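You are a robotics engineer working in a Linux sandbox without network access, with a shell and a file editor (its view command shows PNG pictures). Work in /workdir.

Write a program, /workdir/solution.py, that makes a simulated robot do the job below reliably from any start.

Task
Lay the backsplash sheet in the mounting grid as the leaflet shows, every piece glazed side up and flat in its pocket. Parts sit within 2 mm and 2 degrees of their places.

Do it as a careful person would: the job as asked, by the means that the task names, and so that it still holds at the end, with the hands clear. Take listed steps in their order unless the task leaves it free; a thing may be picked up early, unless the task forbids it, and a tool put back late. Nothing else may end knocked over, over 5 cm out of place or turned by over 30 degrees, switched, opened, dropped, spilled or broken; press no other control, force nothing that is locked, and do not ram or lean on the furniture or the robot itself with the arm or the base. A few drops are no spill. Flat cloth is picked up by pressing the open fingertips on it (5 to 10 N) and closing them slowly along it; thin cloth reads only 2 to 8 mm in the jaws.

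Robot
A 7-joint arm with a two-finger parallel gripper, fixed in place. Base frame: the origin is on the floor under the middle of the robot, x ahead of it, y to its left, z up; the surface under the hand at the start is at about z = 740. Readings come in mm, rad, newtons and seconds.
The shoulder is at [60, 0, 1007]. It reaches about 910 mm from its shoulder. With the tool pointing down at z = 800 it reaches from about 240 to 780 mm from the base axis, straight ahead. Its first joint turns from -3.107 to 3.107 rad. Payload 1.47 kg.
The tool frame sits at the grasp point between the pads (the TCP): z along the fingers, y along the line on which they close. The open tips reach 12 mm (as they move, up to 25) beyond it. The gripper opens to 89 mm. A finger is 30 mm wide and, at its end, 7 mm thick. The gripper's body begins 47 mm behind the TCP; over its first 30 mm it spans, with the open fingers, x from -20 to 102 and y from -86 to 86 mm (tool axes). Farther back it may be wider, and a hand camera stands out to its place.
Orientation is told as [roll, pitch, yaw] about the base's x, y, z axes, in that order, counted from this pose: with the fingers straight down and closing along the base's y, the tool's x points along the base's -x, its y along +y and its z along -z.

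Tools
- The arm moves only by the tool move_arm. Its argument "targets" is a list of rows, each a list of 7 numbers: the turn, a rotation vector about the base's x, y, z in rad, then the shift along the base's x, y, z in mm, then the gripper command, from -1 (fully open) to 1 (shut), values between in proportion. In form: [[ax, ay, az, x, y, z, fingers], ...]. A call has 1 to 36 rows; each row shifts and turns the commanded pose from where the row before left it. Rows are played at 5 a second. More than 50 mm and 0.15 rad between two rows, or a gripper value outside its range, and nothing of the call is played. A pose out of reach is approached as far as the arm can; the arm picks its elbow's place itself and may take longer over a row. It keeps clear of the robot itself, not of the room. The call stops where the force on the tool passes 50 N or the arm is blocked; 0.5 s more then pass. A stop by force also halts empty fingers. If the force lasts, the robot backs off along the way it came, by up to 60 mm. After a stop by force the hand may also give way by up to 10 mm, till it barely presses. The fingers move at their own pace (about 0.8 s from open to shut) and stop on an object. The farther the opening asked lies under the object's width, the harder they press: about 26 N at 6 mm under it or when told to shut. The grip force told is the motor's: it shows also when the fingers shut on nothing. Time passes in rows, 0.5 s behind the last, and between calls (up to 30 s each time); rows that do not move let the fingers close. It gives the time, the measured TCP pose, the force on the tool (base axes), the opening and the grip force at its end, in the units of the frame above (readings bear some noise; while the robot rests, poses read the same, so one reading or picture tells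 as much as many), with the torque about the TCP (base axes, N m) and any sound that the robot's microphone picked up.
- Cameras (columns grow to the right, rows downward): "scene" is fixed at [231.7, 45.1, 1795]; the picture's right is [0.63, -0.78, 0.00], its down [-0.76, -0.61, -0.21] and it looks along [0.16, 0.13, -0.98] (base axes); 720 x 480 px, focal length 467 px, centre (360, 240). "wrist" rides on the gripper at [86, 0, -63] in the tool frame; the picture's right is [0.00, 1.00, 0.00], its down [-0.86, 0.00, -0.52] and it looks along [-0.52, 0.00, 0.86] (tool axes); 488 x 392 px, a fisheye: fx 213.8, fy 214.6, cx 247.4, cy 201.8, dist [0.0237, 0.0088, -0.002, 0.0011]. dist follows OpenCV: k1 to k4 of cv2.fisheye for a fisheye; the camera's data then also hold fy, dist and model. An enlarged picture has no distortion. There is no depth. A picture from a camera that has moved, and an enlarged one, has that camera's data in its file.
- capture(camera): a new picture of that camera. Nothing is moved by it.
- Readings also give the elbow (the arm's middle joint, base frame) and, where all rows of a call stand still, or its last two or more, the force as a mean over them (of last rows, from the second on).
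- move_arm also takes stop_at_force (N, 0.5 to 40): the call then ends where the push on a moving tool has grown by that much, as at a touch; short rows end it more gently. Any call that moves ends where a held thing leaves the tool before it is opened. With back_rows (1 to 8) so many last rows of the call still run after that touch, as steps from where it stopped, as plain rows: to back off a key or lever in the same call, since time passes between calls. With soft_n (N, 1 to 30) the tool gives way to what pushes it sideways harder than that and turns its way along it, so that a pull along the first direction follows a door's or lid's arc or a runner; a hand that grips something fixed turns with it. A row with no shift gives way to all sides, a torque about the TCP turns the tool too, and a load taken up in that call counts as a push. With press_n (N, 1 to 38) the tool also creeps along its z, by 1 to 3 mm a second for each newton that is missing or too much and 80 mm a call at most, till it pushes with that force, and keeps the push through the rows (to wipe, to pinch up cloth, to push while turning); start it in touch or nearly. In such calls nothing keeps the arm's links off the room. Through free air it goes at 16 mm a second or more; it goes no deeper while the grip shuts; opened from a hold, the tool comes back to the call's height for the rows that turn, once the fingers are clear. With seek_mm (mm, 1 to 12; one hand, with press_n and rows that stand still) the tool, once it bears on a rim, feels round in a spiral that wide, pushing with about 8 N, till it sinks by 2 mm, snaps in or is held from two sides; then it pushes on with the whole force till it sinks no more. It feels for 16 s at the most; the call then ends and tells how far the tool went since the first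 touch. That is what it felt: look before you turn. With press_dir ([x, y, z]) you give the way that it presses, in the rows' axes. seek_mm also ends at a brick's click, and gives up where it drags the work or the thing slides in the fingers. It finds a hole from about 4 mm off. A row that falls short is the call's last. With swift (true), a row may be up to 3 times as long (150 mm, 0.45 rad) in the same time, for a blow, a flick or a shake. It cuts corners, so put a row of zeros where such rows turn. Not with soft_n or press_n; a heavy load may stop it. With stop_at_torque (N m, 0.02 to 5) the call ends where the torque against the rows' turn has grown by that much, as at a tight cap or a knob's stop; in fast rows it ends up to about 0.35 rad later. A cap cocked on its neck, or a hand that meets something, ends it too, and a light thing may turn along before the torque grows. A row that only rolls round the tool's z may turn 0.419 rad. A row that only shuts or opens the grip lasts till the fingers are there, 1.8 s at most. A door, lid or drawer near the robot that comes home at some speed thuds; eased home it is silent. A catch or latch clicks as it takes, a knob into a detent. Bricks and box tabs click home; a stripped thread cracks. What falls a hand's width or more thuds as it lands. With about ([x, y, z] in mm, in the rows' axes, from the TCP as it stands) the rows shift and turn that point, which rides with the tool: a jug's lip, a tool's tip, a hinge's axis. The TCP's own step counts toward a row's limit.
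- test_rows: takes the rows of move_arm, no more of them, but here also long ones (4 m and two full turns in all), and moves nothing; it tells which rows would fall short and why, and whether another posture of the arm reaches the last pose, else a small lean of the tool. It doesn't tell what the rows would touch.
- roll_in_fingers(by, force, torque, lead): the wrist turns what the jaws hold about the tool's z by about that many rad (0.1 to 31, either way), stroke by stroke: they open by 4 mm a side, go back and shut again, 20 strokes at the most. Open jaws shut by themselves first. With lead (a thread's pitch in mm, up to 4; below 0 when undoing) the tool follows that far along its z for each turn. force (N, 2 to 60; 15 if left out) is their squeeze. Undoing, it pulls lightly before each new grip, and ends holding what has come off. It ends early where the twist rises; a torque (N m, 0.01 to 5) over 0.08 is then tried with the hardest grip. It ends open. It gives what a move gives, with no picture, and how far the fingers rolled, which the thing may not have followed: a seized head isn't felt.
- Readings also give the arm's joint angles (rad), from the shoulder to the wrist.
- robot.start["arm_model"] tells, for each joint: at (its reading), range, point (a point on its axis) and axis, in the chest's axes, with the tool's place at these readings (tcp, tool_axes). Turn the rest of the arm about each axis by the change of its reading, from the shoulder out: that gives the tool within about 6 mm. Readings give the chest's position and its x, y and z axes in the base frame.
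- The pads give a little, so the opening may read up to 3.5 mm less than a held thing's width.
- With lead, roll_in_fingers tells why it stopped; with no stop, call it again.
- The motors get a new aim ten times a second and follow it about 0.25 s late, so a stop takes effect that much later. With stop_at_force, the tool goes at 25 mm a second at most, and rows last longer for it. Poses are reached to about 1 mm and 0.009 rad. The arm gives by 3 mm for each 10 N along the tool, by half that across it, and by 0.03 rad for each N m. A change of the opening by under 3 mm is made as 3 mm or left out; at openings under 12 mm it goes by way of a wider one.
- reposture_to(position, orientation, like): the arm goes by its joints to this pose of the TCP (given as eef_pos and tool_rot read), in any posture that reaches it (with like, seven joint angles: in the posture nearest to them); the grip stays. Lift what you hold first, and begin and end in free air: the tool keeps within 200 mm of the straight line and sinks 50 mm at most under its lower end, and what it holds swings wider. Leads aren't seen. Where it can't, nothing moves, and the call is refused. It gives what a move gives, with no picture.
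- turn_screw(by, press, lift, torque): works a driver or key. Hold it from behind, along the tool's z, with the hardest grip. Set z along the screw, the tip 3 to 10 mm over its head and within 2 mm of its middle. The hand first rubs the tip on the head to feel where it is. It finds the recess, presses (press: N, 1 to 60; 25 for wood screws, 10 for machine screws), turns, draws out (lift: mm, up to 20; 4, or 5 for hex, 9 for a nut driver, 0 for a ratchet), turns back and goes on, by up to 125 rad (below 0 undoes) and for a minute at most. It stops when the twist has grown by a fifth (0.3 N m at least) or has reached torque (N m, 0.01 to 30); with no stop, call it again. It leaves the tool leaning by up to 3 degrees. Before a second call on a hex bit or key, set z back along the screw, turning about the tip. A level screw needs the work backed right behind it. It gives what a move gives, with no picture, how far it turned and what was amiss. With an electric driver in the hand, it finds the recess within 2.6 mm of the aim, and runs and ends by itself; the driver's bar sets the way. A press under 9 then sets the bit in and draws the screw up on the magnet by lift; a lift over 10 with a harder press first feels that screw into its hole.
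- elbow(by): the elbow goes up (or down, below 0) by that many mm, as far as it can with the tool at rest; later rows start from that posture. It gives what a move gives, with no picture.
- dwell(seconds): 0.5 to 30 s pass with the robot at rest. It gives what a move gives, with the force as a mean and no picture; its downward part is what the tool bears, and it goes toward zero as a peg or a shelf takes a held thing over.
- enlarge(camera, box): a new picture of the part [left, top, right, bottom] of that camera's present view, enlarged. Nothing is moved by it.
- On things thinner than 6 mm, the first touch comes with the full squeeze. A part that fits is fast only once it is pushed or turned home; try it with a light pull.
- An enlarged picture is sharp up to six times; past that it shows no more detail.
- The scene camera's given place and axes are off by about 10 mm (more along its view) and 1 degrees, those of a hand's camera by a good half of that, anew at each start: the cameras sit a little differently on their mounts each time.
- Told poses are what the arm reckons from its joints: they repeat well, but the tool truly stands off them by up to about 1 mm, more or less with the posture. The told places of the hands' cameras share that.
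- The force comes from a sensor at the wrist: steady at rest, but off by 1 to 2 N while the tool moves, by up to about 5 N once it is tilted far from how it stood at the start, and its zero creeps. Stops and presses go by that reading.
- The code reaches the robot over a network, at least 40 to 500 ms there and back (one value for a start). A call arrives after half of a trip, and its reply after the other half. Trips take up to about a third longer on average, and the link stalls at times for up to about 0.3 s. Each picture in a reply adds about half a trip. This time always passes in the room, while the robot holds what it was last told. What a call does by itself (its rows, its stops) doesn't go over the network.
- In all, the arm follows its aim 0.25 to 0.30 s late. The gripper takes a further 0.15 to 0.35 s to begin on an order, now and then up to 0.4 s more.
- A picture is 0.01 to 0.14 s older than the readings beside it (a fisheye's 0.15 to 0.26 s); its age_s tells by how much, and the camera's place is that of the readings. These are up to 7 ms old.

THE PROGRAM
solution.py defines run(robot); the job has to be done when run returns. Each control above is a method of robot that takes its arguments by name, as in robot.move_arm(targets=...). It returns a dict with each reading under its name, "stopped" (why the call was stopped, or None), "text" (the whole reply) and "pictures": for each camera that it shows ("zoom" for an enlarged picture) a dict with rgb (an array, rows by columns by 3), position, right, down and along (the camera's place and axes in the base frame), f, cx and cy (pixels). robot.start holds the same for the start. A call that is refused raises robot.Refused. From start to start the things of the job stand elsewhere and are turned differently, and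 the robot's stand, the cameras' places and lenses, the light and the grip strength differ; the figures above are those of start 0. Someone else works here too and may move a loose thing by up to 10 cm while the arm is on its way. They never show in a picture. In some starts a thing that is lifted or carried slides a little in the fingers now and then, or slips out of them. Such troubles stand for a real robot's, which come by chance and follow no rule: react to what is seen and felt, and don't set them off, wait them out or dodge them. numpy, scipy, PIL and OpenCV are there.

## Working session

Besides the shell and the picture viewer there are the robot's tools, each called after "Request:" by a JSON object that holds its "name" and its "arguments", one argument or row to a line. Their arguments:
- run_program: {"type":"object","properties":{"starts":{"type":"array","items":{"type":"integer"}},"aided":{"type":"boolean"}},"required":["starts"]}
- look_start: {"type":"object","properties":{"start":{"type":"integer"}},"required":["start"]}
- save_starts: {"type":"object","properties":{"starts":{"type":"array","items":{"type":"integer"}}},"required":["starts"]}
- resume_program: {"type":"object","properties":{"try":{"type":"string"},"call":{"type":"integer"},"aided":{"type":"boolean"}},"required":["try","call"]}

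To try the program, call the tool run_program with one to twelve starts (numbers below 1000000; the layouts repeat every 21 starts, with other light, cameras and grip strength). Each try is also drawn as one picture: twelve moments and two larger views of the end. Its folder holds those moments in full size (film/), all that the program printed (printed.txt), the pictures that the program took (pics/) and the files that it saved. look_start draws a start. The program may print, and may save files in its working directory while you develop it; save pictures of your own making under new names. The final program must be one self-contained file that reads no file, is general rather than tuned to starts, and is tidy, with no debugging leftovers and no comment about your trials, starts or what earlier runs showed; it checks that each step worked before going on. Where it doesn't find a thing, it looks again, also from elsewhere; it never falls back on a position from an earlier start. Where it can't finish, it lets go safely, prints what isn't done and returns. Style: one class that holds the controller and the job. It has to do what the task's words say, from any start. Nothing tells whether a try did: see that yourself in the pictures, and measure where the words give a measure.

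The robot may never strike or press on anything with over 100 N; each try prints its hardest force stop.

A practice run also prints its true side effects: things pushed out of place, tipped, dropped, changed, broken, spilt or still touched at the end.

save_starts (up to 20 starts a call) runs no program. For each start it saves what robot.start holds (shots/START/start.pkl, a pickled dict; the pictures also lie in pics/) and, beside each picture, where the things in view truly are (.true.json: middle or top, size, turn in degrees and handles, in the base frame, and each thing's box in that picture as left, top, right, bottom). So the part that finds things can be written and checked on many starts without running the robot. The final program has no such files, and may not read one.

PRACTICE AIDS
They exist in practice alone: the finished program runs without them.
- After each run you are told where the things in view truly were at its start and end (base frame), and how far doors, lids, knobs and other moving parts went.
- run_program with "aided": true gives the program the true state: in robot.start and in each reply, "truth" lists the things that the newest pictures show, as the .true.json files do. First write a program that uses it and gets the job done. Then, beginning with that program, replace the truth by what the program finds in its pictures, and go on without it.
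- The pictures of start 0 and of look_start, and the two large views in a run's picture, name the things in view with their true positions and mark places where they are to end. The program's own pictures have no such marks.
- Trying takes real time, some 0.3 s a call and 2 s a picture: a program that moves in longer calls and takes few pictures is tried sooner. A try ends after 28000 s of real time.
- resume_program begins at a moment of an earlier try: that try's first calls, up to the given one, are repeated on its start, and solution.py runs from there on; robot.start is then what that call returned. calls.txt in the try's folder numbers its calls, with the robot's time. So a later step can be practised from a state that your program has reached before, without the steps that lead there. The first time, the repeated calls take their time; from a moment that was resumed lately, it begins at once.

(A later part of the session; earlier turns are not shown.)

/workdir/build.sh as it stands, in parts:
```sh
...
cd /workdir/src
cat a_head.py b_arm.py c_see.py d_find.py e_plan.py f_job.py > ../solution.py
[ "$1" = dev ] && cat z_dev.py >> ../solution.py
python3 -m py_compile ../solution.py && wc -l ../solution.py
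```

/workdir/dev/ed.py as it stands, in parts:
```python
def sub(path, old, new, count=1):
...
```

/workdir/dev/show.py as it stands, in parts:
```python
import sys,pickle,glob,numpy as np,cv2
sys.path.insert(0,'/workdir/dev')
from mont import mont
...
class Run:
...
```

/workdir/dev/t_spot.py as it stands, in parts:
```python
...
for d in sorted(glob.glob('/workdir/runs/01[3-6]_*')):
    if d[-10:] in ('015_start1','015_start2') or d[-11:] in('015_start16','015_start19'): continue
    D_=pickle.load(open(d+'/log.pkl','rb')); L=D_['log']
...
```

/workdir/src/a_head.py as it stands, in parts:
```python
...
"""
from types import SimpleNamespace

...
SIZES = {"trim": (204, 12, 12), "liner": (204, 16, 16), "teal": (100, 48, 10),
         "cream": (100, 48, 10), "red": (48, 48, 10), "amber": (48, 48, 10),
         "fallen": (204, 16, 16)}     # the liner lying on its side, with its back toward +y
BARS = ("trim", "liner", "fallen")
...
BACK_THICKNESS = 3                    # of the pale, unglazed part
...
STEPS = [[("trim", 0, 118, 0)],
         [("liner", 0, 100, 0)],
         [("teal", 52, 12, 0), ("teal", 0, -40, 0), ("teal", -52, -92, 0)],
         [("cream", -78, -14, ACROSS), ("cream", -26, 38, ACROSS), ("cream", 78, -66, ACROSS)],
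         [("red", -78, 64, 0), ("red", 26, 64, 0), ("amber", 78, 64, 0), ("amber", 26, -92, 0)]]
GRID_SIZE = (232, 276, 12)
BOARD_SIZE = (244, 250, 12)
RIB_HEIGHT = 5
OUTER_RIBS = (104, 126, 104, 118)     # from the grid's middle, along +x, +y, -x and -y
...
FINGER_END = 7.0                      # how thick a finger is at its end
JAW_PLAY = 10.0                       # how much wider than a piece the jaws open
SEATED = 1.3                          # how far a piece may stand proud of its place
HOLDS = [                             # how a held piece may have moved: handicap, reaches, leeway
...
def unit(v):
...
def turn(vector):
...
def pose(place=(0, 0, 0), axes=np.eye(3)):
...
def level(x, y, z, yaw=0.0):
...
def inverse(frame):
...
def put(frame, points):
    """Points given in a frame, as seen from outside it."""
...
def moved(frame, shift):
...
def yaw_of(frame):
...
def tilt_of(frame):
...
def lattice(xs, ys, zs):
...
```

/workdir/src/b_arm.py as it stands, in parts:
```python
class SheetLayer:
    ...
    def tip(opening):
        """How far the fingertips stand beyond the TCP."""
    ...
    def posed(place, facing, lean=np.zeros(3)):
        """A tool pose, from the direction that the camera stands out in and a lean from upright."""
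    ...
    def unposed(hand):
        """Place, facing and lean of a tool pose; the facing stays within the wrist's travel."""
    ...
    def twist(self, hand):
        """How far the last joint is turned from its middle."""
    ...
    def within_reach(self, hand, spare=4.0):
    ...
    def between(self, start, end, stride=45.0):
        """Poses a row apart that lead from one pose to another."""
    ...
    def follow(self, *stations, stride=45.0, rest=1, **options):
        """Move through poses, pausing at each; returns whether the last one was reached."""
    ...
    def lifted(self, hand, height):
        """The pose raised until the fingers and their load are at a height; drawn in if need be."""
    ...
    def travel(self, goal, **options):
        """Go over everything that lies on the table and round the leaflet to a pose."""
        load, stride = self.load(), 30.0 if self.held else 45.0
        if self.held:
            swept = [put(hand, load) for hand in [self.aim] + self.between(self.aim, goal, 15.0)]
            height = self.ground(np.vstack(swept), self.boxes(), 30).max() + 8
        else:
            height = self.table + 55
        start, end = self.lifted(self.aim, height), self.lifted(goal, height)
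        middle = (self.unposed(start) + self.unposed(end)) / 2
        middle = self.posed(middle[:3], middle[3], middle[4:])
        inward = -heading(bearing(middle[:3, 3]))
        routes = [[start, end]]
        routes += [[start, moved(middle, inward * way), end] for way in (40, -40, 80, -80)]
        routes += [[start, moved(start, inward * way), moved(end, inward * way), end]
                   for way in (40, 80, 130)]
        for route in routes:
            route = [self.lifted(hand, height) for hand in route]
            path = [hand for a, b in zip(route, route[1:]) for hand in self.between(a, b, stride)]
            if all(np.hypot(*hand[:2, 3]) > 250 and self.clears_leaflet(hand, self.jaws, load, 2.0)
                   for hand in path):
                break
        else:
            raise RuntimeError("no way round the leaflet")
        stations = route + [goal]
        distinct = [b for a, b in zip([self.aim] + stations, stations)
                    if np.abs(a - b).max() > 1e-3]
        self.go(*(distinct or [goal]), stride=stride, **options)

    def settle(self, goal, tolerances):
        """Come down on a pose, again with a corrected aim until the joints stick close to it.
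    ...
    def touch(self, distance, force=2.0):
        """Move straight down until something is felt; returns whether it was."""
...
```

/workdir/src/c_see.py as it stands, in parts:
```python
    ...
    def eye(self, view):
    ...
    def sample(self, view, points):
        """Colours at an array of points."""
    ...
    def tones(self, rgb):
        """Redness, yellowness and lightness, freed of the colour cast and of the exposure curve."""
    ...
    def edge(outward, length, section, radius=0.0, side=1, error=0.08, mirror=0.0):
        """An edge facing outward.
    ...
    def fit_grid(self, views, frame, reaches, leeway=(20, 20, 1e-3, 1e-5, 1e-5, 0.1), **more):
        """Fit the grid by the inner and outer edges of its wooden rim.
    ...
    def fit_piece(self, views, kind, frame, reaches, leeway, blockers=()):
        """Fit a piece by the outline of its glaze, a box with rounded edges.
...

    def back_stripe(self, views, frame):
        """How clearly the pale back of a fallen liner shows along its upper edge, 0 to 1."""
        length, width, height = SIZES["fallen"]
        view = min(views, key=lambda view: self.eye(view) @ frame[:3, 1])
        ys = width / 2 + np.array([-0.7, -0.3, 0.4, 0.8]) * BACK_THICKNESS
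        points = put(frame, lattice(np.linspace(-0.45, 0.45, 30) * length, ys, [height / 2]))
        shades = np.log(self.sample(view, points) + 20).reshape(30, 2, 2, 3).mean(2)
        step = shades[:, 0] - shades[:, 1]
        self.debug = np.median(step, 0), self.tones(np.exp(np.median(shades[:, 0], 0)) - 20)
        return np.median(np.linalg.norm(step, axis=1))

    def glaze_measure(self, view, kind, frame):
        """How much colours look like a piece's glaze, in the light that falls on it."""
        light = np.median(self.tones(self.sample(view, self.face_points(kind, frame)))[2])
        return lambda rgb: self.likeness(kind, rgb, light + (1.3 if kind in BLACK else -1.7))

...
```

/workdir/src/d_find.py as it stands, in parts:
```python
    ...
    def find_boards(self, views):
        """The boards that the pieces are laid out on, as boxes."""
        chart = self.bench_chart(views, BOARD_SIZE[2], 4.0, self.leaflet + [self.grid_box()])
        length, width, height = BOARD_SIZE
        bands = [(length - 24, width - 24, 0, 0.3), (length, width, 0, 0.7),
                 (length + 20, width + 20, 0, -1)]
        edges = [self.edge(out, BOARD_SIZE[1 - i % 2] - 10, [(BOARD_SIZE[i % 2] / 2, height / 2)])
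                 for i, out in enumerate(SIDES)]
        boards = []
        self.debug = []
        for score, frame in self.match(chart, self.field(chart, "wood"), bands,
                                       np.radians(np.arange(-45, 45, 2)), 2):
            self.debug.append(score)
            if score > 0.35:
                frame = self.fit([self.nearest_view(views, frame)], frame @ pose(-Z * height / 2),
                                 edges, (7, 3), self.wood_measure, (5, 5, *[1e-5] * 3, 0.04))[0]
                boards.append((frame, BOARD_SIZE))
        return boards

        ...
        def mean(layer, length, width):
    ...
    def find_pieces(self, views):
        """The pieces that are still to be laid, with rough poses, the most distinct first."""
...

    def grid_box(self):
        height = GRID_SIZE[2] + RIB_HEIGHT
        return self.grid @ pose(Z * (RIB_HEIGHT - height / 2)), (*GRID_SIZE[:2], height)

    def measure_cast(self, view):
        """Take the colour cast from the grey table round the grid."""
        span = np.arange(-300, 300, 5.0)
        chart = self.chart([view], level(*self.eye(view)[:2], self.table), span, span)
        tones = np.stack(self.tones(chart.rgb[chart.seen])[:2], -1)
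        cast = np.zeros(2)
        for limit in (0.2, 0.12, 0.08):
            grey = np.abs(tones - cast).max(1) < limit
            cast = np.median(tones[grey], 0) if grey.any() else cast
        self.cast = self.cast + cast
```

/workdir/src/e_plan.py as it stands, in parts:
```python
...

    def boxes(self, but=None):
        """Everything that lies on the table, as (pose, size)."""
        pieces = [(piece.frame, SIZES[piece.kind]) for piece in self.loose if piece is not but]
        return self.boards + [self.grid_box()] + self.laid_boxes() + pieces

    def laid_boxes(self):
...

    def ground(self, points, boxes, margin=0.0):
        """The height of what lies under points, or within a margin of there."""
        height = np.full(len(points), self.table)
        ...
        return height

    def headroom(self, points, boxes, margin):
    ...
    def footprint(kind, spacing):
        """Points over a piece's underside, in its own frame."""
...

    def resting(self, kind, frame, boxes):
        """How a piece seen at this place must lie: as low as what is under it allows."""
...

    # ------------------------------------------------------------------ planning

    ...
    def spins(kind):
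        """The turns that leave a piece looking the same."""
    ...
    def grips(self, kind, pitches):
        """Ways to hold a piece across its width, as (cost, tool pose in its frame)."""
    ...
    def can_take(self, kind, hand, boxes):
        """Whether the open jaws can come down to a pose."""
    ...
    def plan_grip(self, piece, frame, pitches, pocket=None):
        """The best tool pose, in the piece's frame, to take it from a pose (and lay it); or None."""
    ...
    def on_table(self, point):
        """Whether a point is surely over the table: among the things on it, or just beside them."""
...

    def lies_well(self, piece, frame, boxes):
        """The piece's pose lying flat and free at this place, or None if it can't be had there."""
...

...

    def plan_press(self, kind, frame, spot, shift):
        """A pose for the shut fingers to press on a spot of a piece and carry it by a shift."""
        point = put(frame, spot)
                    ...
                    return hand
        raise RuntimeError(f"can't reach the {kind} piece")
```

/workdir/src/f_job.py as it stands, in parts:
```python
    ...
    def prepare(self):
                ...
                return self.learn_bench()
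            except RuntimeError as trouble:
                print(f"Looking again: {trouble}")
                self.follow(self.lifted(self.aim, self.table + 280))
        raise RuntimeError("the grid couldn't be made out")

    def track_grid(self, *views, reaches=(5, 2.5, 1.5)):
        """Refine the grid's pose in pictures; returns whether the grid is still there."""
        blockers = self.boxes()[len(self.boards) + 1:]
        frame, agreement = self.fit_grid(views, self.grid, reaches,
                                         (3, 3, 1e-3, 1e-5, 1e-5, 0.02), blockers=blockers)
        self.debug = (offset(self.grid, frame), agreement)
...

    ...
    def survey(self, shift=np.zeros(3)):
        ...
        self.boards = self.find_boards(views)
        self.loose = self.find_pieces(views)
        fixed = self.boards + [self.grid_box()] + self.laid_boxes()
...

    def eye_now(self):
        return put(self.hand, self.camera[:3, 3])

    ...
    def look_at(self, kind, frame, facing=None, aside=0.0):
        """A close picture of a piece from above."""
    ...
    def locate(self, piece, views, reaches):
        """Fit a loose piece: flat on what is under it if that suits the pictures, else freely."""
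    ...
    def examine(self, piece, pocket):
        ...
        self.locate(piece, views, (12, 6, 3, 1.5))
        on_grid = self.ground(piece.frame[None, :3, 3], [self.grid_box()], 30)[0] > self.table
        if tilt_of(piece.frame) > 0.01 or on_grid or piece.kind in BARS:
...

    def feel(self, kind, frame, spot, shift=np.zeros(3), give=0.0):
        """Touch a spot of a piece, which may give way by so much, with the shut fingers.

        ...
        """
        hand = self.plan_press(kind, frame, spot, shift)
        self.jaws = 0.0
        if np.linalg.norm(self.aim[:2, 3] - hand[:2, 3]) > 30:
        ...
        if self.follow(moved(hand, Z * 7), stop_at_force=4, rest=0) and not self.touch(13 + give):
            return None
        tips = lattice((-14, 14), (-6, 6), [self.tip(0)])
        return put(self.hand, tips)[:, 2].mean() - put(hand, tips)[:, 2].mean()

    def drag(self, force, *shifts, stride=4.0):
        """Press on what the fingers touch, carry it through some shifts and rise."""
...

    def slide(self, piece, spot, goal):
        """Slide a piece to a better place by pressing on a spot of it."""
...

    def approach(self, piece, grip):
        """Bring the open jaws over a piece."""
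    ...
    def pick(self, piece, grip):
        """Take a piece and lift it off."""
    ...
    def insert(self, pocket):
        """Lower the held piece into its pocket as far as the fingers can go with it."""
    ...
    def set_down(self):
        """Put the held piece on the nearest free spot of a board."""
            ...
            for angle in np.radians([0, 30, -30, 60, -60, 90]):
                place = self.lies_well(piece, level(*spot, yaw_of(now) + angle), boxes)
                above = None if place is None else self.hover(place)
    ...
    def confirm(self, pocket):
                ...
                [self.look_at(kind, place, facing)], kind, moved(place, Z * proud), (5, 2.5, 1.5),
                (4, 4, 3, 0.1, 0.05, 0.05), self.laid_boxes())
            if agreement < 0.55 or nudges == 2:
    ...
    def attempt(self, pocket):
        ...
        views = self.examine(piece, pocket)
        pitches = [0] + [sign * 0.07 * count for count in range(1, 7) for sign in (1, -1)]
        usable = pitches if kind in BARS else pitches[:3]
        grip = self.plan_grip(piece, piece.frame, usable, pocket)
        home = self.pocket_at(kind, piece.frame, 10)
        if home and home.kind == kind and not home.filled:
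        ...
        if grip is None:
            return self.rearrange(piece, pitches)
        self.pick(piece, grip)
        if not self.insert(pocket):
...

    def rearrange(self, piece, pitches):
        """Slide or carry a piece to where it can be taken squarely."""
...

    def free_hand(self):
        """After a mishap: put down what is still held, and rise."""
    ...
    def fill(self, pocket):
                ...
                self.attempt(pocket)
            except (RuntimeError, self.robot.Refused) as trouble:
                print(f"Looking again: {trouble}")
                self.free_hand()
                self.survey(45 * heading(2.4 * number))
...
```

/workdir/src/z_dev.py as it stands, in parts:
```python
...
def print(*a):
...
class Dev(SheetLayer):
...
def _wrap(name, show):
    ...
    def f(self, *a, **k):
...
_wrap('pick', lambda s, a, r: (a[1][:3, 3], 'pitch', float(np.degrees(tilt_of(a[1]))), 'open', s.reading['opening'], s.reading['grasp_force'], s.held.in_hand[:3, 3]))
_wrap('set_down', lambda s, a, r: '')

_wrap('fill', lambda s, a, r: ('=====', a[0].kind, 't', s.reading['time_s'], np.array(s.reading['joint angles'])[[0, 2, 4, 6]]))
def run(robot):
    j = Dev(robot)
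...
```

View /workdir/tmp/m.png

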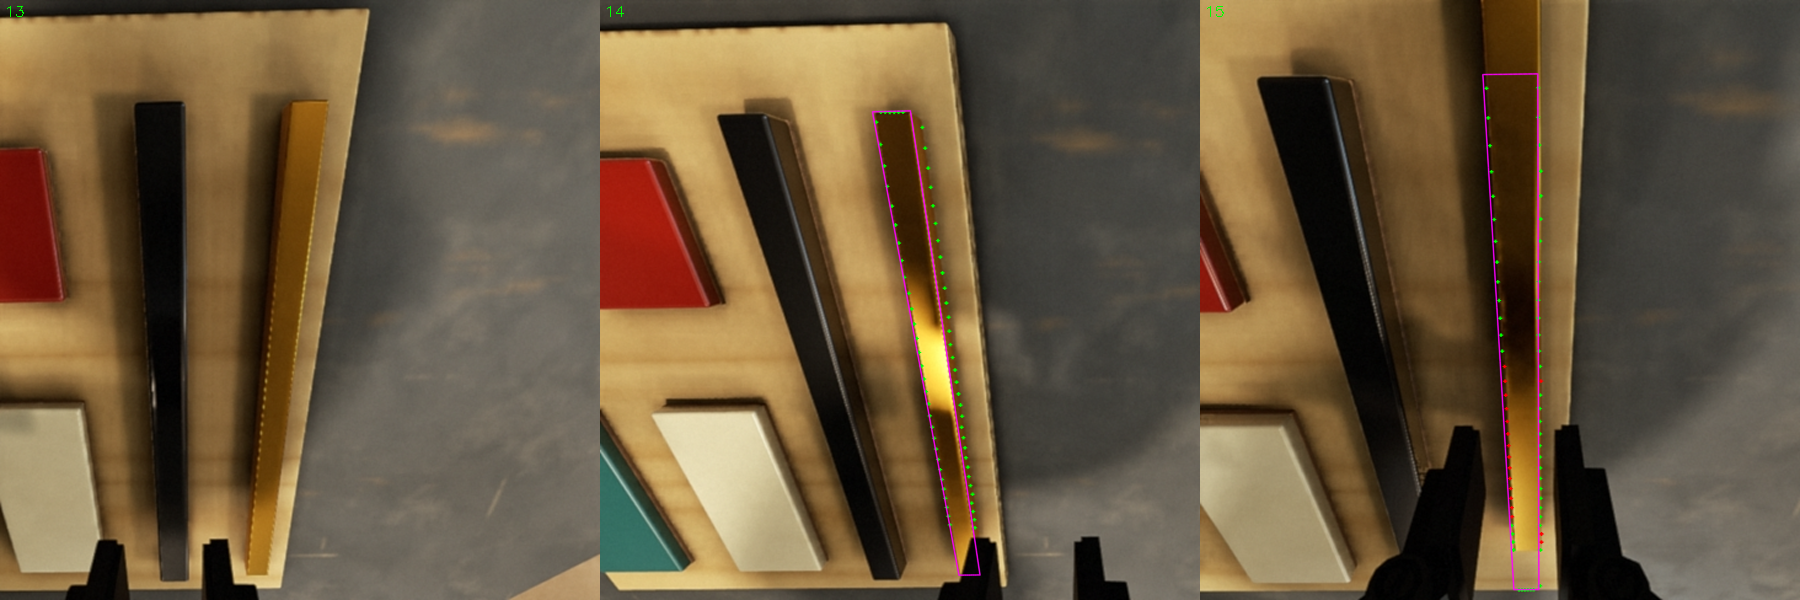

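```bash
cd /workdir; python3 - <<'EOF'
import sys; sys.path.insert(0,'/workdir/dev')
from ed import *
between('c_see.py','    def back_stripe(','    def glaze_measure(','''    def shows_back(self, views, frame):
        """Whether the pale, reddish back of a fallen liner shows along its upper edge."""
        length, width, height = SIZES["fallen"]
        view = min(views, key=lambda view: self.eye(view) @ frame[:3, 1])
        ys = width / 2 + np.array([-0.65, -0.35, 0.5, 0.9]) * BACK_THICKNESS
        points = put(frame, lattice(np.linspace(-0.45, 0.45, 30) * length, ys, [height / 2]))
        red, yellow, light = self.tones(self.sample(view, points).reshape(30, 2, 2, 3).mean(2))
        stripe, beyond = (light / 2 + red - yellow).T
        self.debug = np.median(red[:, 0]), np.median((red - yellow)[:, 0]), np.median(stripe - beyond)
        return (np.median(red[:, 0]) > 0.18 and np.median(red[:, 0] - yellow[:, 0]) > -0.12
                and np.median(stripe - beyond) > 0.15)

''')
between('d_find.py','    def grid_box(self):','    def measure_cast(','''    def grid_boxes(self):
        """The grid's base, and its ribs taken as one block."""
        right, far, left, near = np.add(OUTER_RIBS, 1.5)
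        ribs = pose(((right - left) / 2, (far - near) / 2, RIB_HEIGHT / 2))
        return [(self.grid @ pose(-Z * GRID_SIZE[2] / 2), GRID_SIZE),
                (self.grid @ ribs, (right + left, far + near, RIB_HEIGHT))]

''')
sub('d_find.py','self.leaflet + [self.grid_box()]','self.leaflet + self.grid_boxes()')
between('e_plan.py','    def boxes(self','    def ground(','''    def piece_boxes(self, but=None):
        return ([(self.grid @ p.place, SIZES[p.kind]) for p in self.pockets if p.filled]
                + [(p.frame, SIZES[p.kind]) for p in self.loose if p is not but])

    def boxes(self, but=None):
        """Everything that lies on the table, as (pose, size)."""
        return self.boards + self.grid_boxes() + self.piece_boxes(but)

    def over_grid(self, frame, margin):
        return self.ground(frame[None, :3, 3], self.grid_boxes(), margin)[0] > self.table

''')
between('e_plan.py','    def resting(','    # ------------------------------------------------------------------ planning','''    def resting(self, kind, frame, boxes, load=(0, 0)):
        """How a piece must lie at a place: with its loaded spot as low as the ground allows."""
        local = self.footprint(kind, 4)
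        flat = level(*frame[:3, 3], yaw_of(frame))
        under = self.ground(put(flat, local), boxes, -1.0)
        middle, *slope = linprog([1, *load], -np.c_[np.ones(len(local)), local[:, :2]], -under,
                                 bounds=[(None, None), (-0.5, 0.5), (-0.5, 0.5)]).x
        flat[2, 3] = middle + SIZES[kind][2] / 2
        return flat @ pose(axes=turn([np.arctan(slope[1]), -np.arctan(slope[0]), 0]))

''')
between('e_plan.py','    def lies_well(','    def plan_press(','''    def awkwardness(self, kind, frame, boxes):
        """The cost of the best square grip on a piece that lies so; infinite if there is none."""
        return next((cost for cost, grip in self.grips(kind, [0])
                     if self.within_reach(frame @ grip, 12.0)
                     and self.can_take(kind, frame @ grip, boxes)), np.inf)

    def lies_well(self, kind, frame, boxes):
        """A piece's pose lying flat and free at this place, or None if it can't lie so there."""
        room = (-20, 0, 20) if kind == "fallen" else (0,)
        points = put(frame, np.vstack([self.footprint(kind, 10) + Y * y for y in room]))
        support = self.ground(points, boxes, 4.0).max()
        carried = np.mean(self.ground(points, boxes) > support - 0.5)
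        if support > self.table + BOARD_SIZE[2] + 1 or carried < 0.85:
            return None
        frame = level(*frame[:2, 3], support + SIZES[kind][2] / 2, yaw_of(frame))
        return frame if self.awkwardness(kind, frame, boxes) == 0 else None

    @staticmethod
    def press_spot(piece, way):
        """Where to press on a piece to slide it: its leading part or, if it leans, its raised part."""
        length, width, height = SIZES[piece.kind]
        inset = np.maximum(np.array([length, width]) / 2 - 9, 0)
        spot = unit(way - 8 * piece.frame[:3, 2] * (1, 1, 0)) @ piece.frame[:3, :2]
        spot *= min(inset / np.maximum(np.abs(spot), 1e-3)) if width > 20 else 0
        return np.r_[spot * (0.4 if tilt_of(piece.frame) < 0.05 else 1), height / 2]

    def sliding(self, piece, way, boxes):
        """The poses that a piece passes, 4 mm apart, as it is slid one way until it is blocked."""
        local, load = self.footprint(piece.kind, 4), self.press_spot(piece, way)[:2]
        frame = piece.frame
        while True:
            frame = self.resting(piece.kind, frame, boxes, load)
            highest = self.ground(put(frame, local), boxes, -1.0).max()
            frame = moved(frame, way * 4)
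            points = put(frame, local)
            under = self.ground(points, boxes, -1.0)
            climb = np.where(under > highest + 2, 0.5, 1 + 8 * np.tan(tilt_of(frame)))
            if np.any(under - points[:, 2] > climb):
                return
            yield frame

    def plan_slide(self, piece):
        """The best way to slide a piece to where it can be taken, as (spot, goal); or None."""
        kind, boxes, best, least = piece.kind, self.boxes(piece), None, 400
        angles = [yaw_of(self.grid) + angle for angle in np.radians(np.arange(0, 360, 12))]
        angles += [yaw_of(frame) + side * np.pi / 2 for frame, _ in self.boards for side in (1, -1)]
        for way in map(heading, angles + [angles[0] + np.pi / 2, angles[0] - np.pi / 2]):
            spot, earlier = self.press_spot(piece, way), np.inf
            cost = sum(120 for place, tried in self.slides
                       if np.linalg.norm(place - piece.frame[:3, 3]) < 10 and tried @ way > 0.8)
            for frame in islice(self.sliding(piece, way, boxes), 1, 50, 2):
                cost += 8
                if cost >= least:
                    break
                frame = self.resting(kind, frame, boxes)
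                now = self.awkwardness(kind, frame, boxes)
                total = (cost + 15 * max(now, earlier) + 150 * tilt_of(frame)
                         + 60 * self.over_grid(frame, 0))
                shift, earlier = (frame[:3, 3] - piece.frame[:3, 3]) * (1, 1, 0), now
                if (total < least and self.on_table(frame[:3, 3])
                        and self.plan_press(piece.frame, spot, shift) is not None):
                    best, least = (spot, frame), total
        return best

''')
sub('e_plan.py','def plan_press(self, kind, frame, spot, shift):\n        """A pose for the shut fingers to press on a spot of a piece and carry it by a shift."""',
 'def plan_press(self, frame, spot, shift):\n        """A pose for the shut fingers to press on a spot of a piece and carry it along; or None."""')
sub('e_plan.py','''        raise RuntimeError(f"can't reach the {kind} piece")\n''','        return None\n')
sub('a_head.py','from types import','from itertools import islice\nfrom types import')
sub('f_job.py','''        hand = self.plan_press(kind, frame, spot, shift)
''','''        hand = self.plan_press(frame, spot, shift)
        if hand is None:
            raise RuntimeError(f"the {kind} piece is out of reach")
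''')
sub('f_job.py','''        blockers = self.boxes()[len(self.boards) + 1:]
        frame, agreement = self.fit_grid(views, self.grid, reaches,
                                         (3, 3, 1e-3, 1e-5, 1e-5, 0.02), blockers=blockers)''','''        frame, agreement = self.fit_grid(views, self.grid, reaches, (3, 3, 1e-3, 1e-5, 1e-5, 0.02),
                                         blockers=self.piece_boxes())''')
between('f_job.py','        self.loose = self.find_pieces(views)','    def eye_now','''        self.loose, pieces = [], self.find_pieces(views)
        for piece in pieces:
            piece.frame = self.resting(piece.kind, piece.frame, self.boxes())
        self.loose = pieces

''')
sub('f_job.py','(4, 4, 3, 0.1, 0.05, 0.05), self.laid_boxes())','(4, 4, 3, 0.1, 0.05, 0.05), self.piece_boxes())')
between('f_job.py','        on_grid = self.ground(','    def feel(','''        if tilt_of(piece.frame) > 0.01 or self.over_grid(piece.frame, 30) or piece.kind in BARS:
            facing = self.unposed(self.hand)[3]
            views += [self.look_at(piece.kind, piece.frame, facing, aside) for aside in (45, -45)]
            if piece.kind == "liner":
                self.check_side(piece, views)
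            self.locate(piece, views, (8, 4, 2.5, 1.5))
        return views

    def check_side(self, piece, views):
        """Note it if the liner lies on its side."""
        lying = self.resting(piece.kind, piece.frame, self.boxes(piece))
        for spin in self.spins(piece.kind):
            frame, agreement = self.fit_piece(views, "fallen", lying @ spin, (8, 4, 2.5, 1.5),
                                              (10, 10, 6, 0.06, 0.25, 0.3))
            if agreement > 0.6 and self.shows_back(views, frame):
                piece.kind, piece.frame = "fallen", frame

''')
between('f_job.py','    def slide(self','    def approach(self','''    def slide(self, piece):
        """Slide a piece to where it can be taken; returns False if there is no such place."""
        plan = self.plan_slide(piece)
        if plan is None:
            return False
        spot, goal = plan
        shift = (goal[:3, 3] - piece.frame[:3, 3]) * (1, 1, 0)
        self.slides.append((piece.frame[:3, 3], unit(shift)))
        give = max(self.headroom(put(piece.frame, [spot * (1, 1, -1)]), self.boxes(piece), 0), 0)
        if self.feel(piece.kind, piece.frame, spot, shift, give) is None:
            raise RuntimeError(f"the {piece.kind} piece wasn't felt")
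        self.drag(5, shift)
        piece.frame = goal
        return True

    def roll_over(self, piece):
        """Roll the fallen liner onto its back, with the fingertips' rim on its middle line."""
        _, width, height = SIZES[piece.kind]
        spot = put(piece.frame, (0, FINGER_END, height / 2 + self.tip(0) + 3))
        hands = [self.posed(spot, yaw_of(piece.frame @ spin)) for spin in self.spins(piece.kind)]
        hand = min(hands, key=lambda hand: abs(self.twist(hand)))
        self.jaws = 0.0
        self.travel(moved(hand, Z * 10))
        if not (self.settle(hand, (3, 0.6, 1, 0.02, 0.02, 0.03)) and self.touch(6)):
            raise RuntimeError("the liner wasn't felt")
        self.drag(5, piece.frame[:3, 1] * (width + 3), stride=2.0)
        piece.frame = moved(piece.frame, piece.frame[:3, 1] * (width - 3))

''')
sub('f_job.py','place = self.lies_well(piece, level(','place = self.lies_well(piece.kind, level(')
between('f_job.py','        pitches = [0] + [sign','        grip = self.plan_grip(piece, piece.frame, usable, pocket)\n        home','''        if piece.kind == "fallen":
            return self.set_upright(piece)
        usable = PITCHES if kind in BARS else PITCHES[:3]
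''')
sub('f_job.py','''            return self.rearrange(piece, pitches)
''','''            if not (self.slide(piece) or self.carry_aside(piece)):
                raise RuntimeError(f"the {kind} piece can't be taken as it lies")
            return None
''')
between('f_job.py','    def rearrange(','    def free_hand(','''    def carry_aside(self, piece):
        """Take a piece in any way and put it on a free spot; returns False if there is no grip."""
        grip = self.plan_grip(piece, piece.frame, PITCHES)
        if grip is not None:
            self.pick(piece, grip)
            self.set_down()
        return grip is not None

    def set_upright(self, piece):
        """One step toward turning the fallen liner glazed side up; it is looked at anew after it."""
        if self.lies_well(piece.kind, piece.frame, self.boxes(piece)) is not None:
            self.roll_over(piece)
        elif not (self.carry_aside(piece) or self.slide(piece)):
            raise RuntimeError("the liner can't be taken as it lies")
        piece.kind = "liner"

''')
sub('a_head.py','SEATED = 1.3 ','PITCHES = [0] + [sign * 0.07 * step for step in range(1, 7) for sign in (1, -1)]\nSEATED = 1.3 ')
sub('b_arm.py','self.boxes(), 30).max() + 8','self.boxes(), 30).max() + CLEARANCE')
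sub('f_job.py','self.boxes(), 30).max() + 8','self.boxes(), 30).max() + CLEARANCE')
sub('a_head.py','SEATED = 1.3 ','CLEARANCE = 10.0                      # under a piece that is carried\nSEATED = 1.3 ')
sub('f_job.py','''            except RuntimeError as trouble:
                print(f"Looking again: {trouble}")
                self.follow(self.lifted(self.aim, self.table + 280))''','''            except (RuntimeError, self.robot.Refused) as trouble:
                print(f"Looking again: {trouble}")
                self.follow(self.lifted(self.aim, self.table + 280))''')
sub('z_dev.py',"_wrap('set_down', lambda s, a, r: '')","_wrap('set_down', lambda s, a, r: '')\n_wrap('roll_over', lambda s, a, r: '')\n_wrap('shows_back', lambda s, a, r: (r, s.debug))\n_wrap('plan_slide', lambda s, a, r: r)")
EOF
grep -n "laid_boxes\|grid_box()" src/*.py; sed -i 's/k in(.!!.,/k in("plan_slide","!!",/' dev/log.sh; grep -n "k in" dev/log.sh
cat > dev/t_slide.py <<'EOF'
import sys,os,time; sys.path.insert(0,'/workdir/dev')
from show import *
def case(run,n,kind,frame,loose_from=None):
    R=Run(run); j=R.j; j.slides=[]
    j.pockets=[SimpleNamespace(kind=k,place=level(x,y,SIZES[k][2]/2,a),filled=False) for st in STEPS for k,x,y,a in st]
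    for p in j.pockets[:n]: p.filled=True
    j.aim=j.posed([400,300,900],0.7)
    p=SimpleNamespace(kind=kind,frame=frame(R)); j.loose=[p]
    G=inverse(j.grid)
    print(run,'piece',put(G,p.frame[:3,3]),'yaw %.0f tilt %.0f'%(np.degrees(yaw_of(G@p.frame)),np.degrees(tilt_of(p.frame))),'boards',[put(G,b[0][:3,3])[:2] for b in j.boards])
    for k in range(3):
        t=time.time(); r=j.plan_slide(p)
        if r is None: print('   none %.1fs'%(time.time()-t)); break
        sh=(r[1][:3,3]-p.frame[:3,3])*(1,1,0)
        print('   spot',r[0],'shift',sh@j.grid[:3,:3],'z %.1f tilt %.0f'%(r[1][2,3],np.degrees(tilt_of(r[1]))),'%.1fs'%(time.time()-t))
        j.slides.append((p.frame[:3,3],unit(sh)))
def last(i): return lambda R:[f for f in R.L[i]['fits'] if f['kind']!='grid'][0]['out'][0]
case('015_start16',3,'teal',last(67))
case('015_start1',6,'cream',lambda R:[f for f in R.L[65]['fits']][-1]['out'][0])
case('016_start1',7,'cream',last(78))
case('016_start1',11,'amber',last(105))
case('016_start19',11,'amber',last(95))
case('016_start2',9,'red',last(81))
case('016_start16',11,'amber',last(97))
EOF
grep -n "locate cream" runs/015_start1/dev.txt | cut -c1-100 | sed -n 2,8p; grep -n "locate cream" runs/015_start1/dev.txt | awk '{print $NF}' | sed -n 2,8p; python3 dev/t_slide.py
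```

```text
8:    k=w[0]; show=k in("plan_slide","!!",'stop:','drag','set_down','roll_over') or 'RAISED' in l or not l.startswith(' ')
88:   locate cream [562.01 171.36 757.38] yaw42.1 tilt0.0 | free [562.09 171.46 757.49] yaw42.0 tilt
99:   locate cream [163.24 582.52 757.2 ] yaw47.8 tilt0.0 | free [163.27 582.57 757.46] yaw47.8 tilt
100:   locate cream [163.23 582.51 757.31] yaw47.9 tilt0.0 | free [163.29 582.61 757.67] yaw47.8 til
107:   locate cream [311.3  512.69 745.24] yaw48.5 tilt0.0 | free [311.27 512.78 745.8 ] yaw48.4 til
111:   locate cream [344.53 678.35 757.33] yaw61.1 tilt13.0 | free [344.53 678.35 757.33] yaw61.1 ti
112:   locate cream [344.59 678.43 757.48] yaw61.1 tilt12.8 | free [344.59 678.43 757.48] yaw61.1 ti
115:   locate cream [309.27 657.01 757.21] yaw60.8 tilt0.0 | free [309.29 657.05 757.5 ] yaw60.8 til
#55
#60
#61
#65
#69
#71
#72
015_start16 piece [-126.11  -81.11    2.44] yaw 89 tilt 23 boards [array([281.05, -19.84]), array([-271.25,  -34.87])]
   spot [  5.15 -15.     5.  ] shift [-1.67 15.91 -0.  ] z 759.4 tilt 6 3.1s
   spot [  3.7 -15.    5. ] shift [-32.36  23.51  -0.  ] z 756.9 tilt 0 2.4s
   spot [ -2.23 -15.     5.  ] shift [-39.13  -8.32  -0.  ] z 756.9 tilt 0 2.2s
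015_start1 piece [-153.25    4.69   -6.9 ] yaw 90 tilt 0 boards [array([-309.  ,   23.13]), array([270.71, -36.5 ])]
   spot [-16.4    0.18   5.  ] shift [  -1.24 -119.99   -0.  ] z 745.1 tilt 0 6.0s
   spot [-16.4    0.18   5.  ] shift [  -1.24 -119.99   -0.  ] z 745.1 tilt 0 5.9s
   spot [-16.4    0.18   5.  ] shift [  -1.24 -119.99   -0.  ] z 745.1 tilt 0 5.8s
016_start1 piece [-238.09  149.51    5.29] yaw 103 tilt 13 boards [array([271.39, -36.29]), array([-308.91,   21.64])]
   spot [-41.     7.32   5.  ] shift [  3.34 -31.82  -0.  ] z 757.3 tilt 0 4.3s
   spot [-41.    -5.05   5.  ] shift [ 32.36 -23.51  -0.  ] z 757.3 tilt 0 3.9s
   spot [-28.7  15.    5. ] shift [-10.71 -11.89  -0.  ] z 757.3 tilt 0 4.6s
016_start1 piece [-330.46  161.38    3.  ] yaw 113 tilt 17 boards [array([271.39, -36.29]), array([-308.91,   21.64])]
   spot [-15.     4.93   5.  ] shift [ 24.72 -76.08  -0.  ] z 757.3 tilt 0 7.8s
   spot [-15.     1.28   5.  ] shift [ 95.01 -42.3   -0.  ] z 757.3 tilt 0 7.0s
   spot [-15.     9.74   5.  ] shift [ -72.   -124.71   -0.  ] z 757.3 tilt 0 7.1s
016_start19 piece [-414.39  126.85    4.92] yaw 58 tilt 27 boards [array([265.6 ,  -5.68]), array([-291.28,   -2.1 ])]
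   spot [ -2.47 -15.     5.  ] shift [  9.89 -30.43  -0.  ] z 757.0 tilt 0 4.5s
   spot [  0.52 -15.     5.  ] shift [ 29.23 -13.02  -0.  ] z 757.0 tilt 0 3.9s
   spot [ -4.65 -15.     5.  ] shift [-36.   -62.35   0.  ] z 745.0 tilt 0 4.0s
016_start2 piece [165.04 120.2    3.23] yaw 117 tilt 19 boards [array([270.08, -12.63]), array([-263.5 ,  -14.37])]
   spot [-15.    10.05   5.  ] shift [-12.   -20.78  -0.  ] z 756.7 tilt 0 4.0s
   spot [-15.     5.49   5.  ] shift [  7.42 -22.83  -0.  ] z 756.7 tilt 0 3.7s
   spot [-15.     2.05   5.  ] shift [ 29.23 -13.02  -0.  ] z 756.7 tilt 0 3.8s
016_start16 piece [-378.71   68.14    7.52] yaw 166 tilt 4 boards [array([280.93, -20.48]), array([-270.82,  -33.93])]
   spot [-0.64 15.    5.  ] shift [ 29.67 -91.3    0.  ] z 756.6 tilt 0 8.6s
   spot [-15.    2.1   5. ] shift [102.32 -45.55   0.  ] z 756.6 tilt 0 7.8s
   spot [-0.64 15.    5.  ] shift [ 29.67 -91.3    0.  ] z 756.6 tilt 0 8.7s
```

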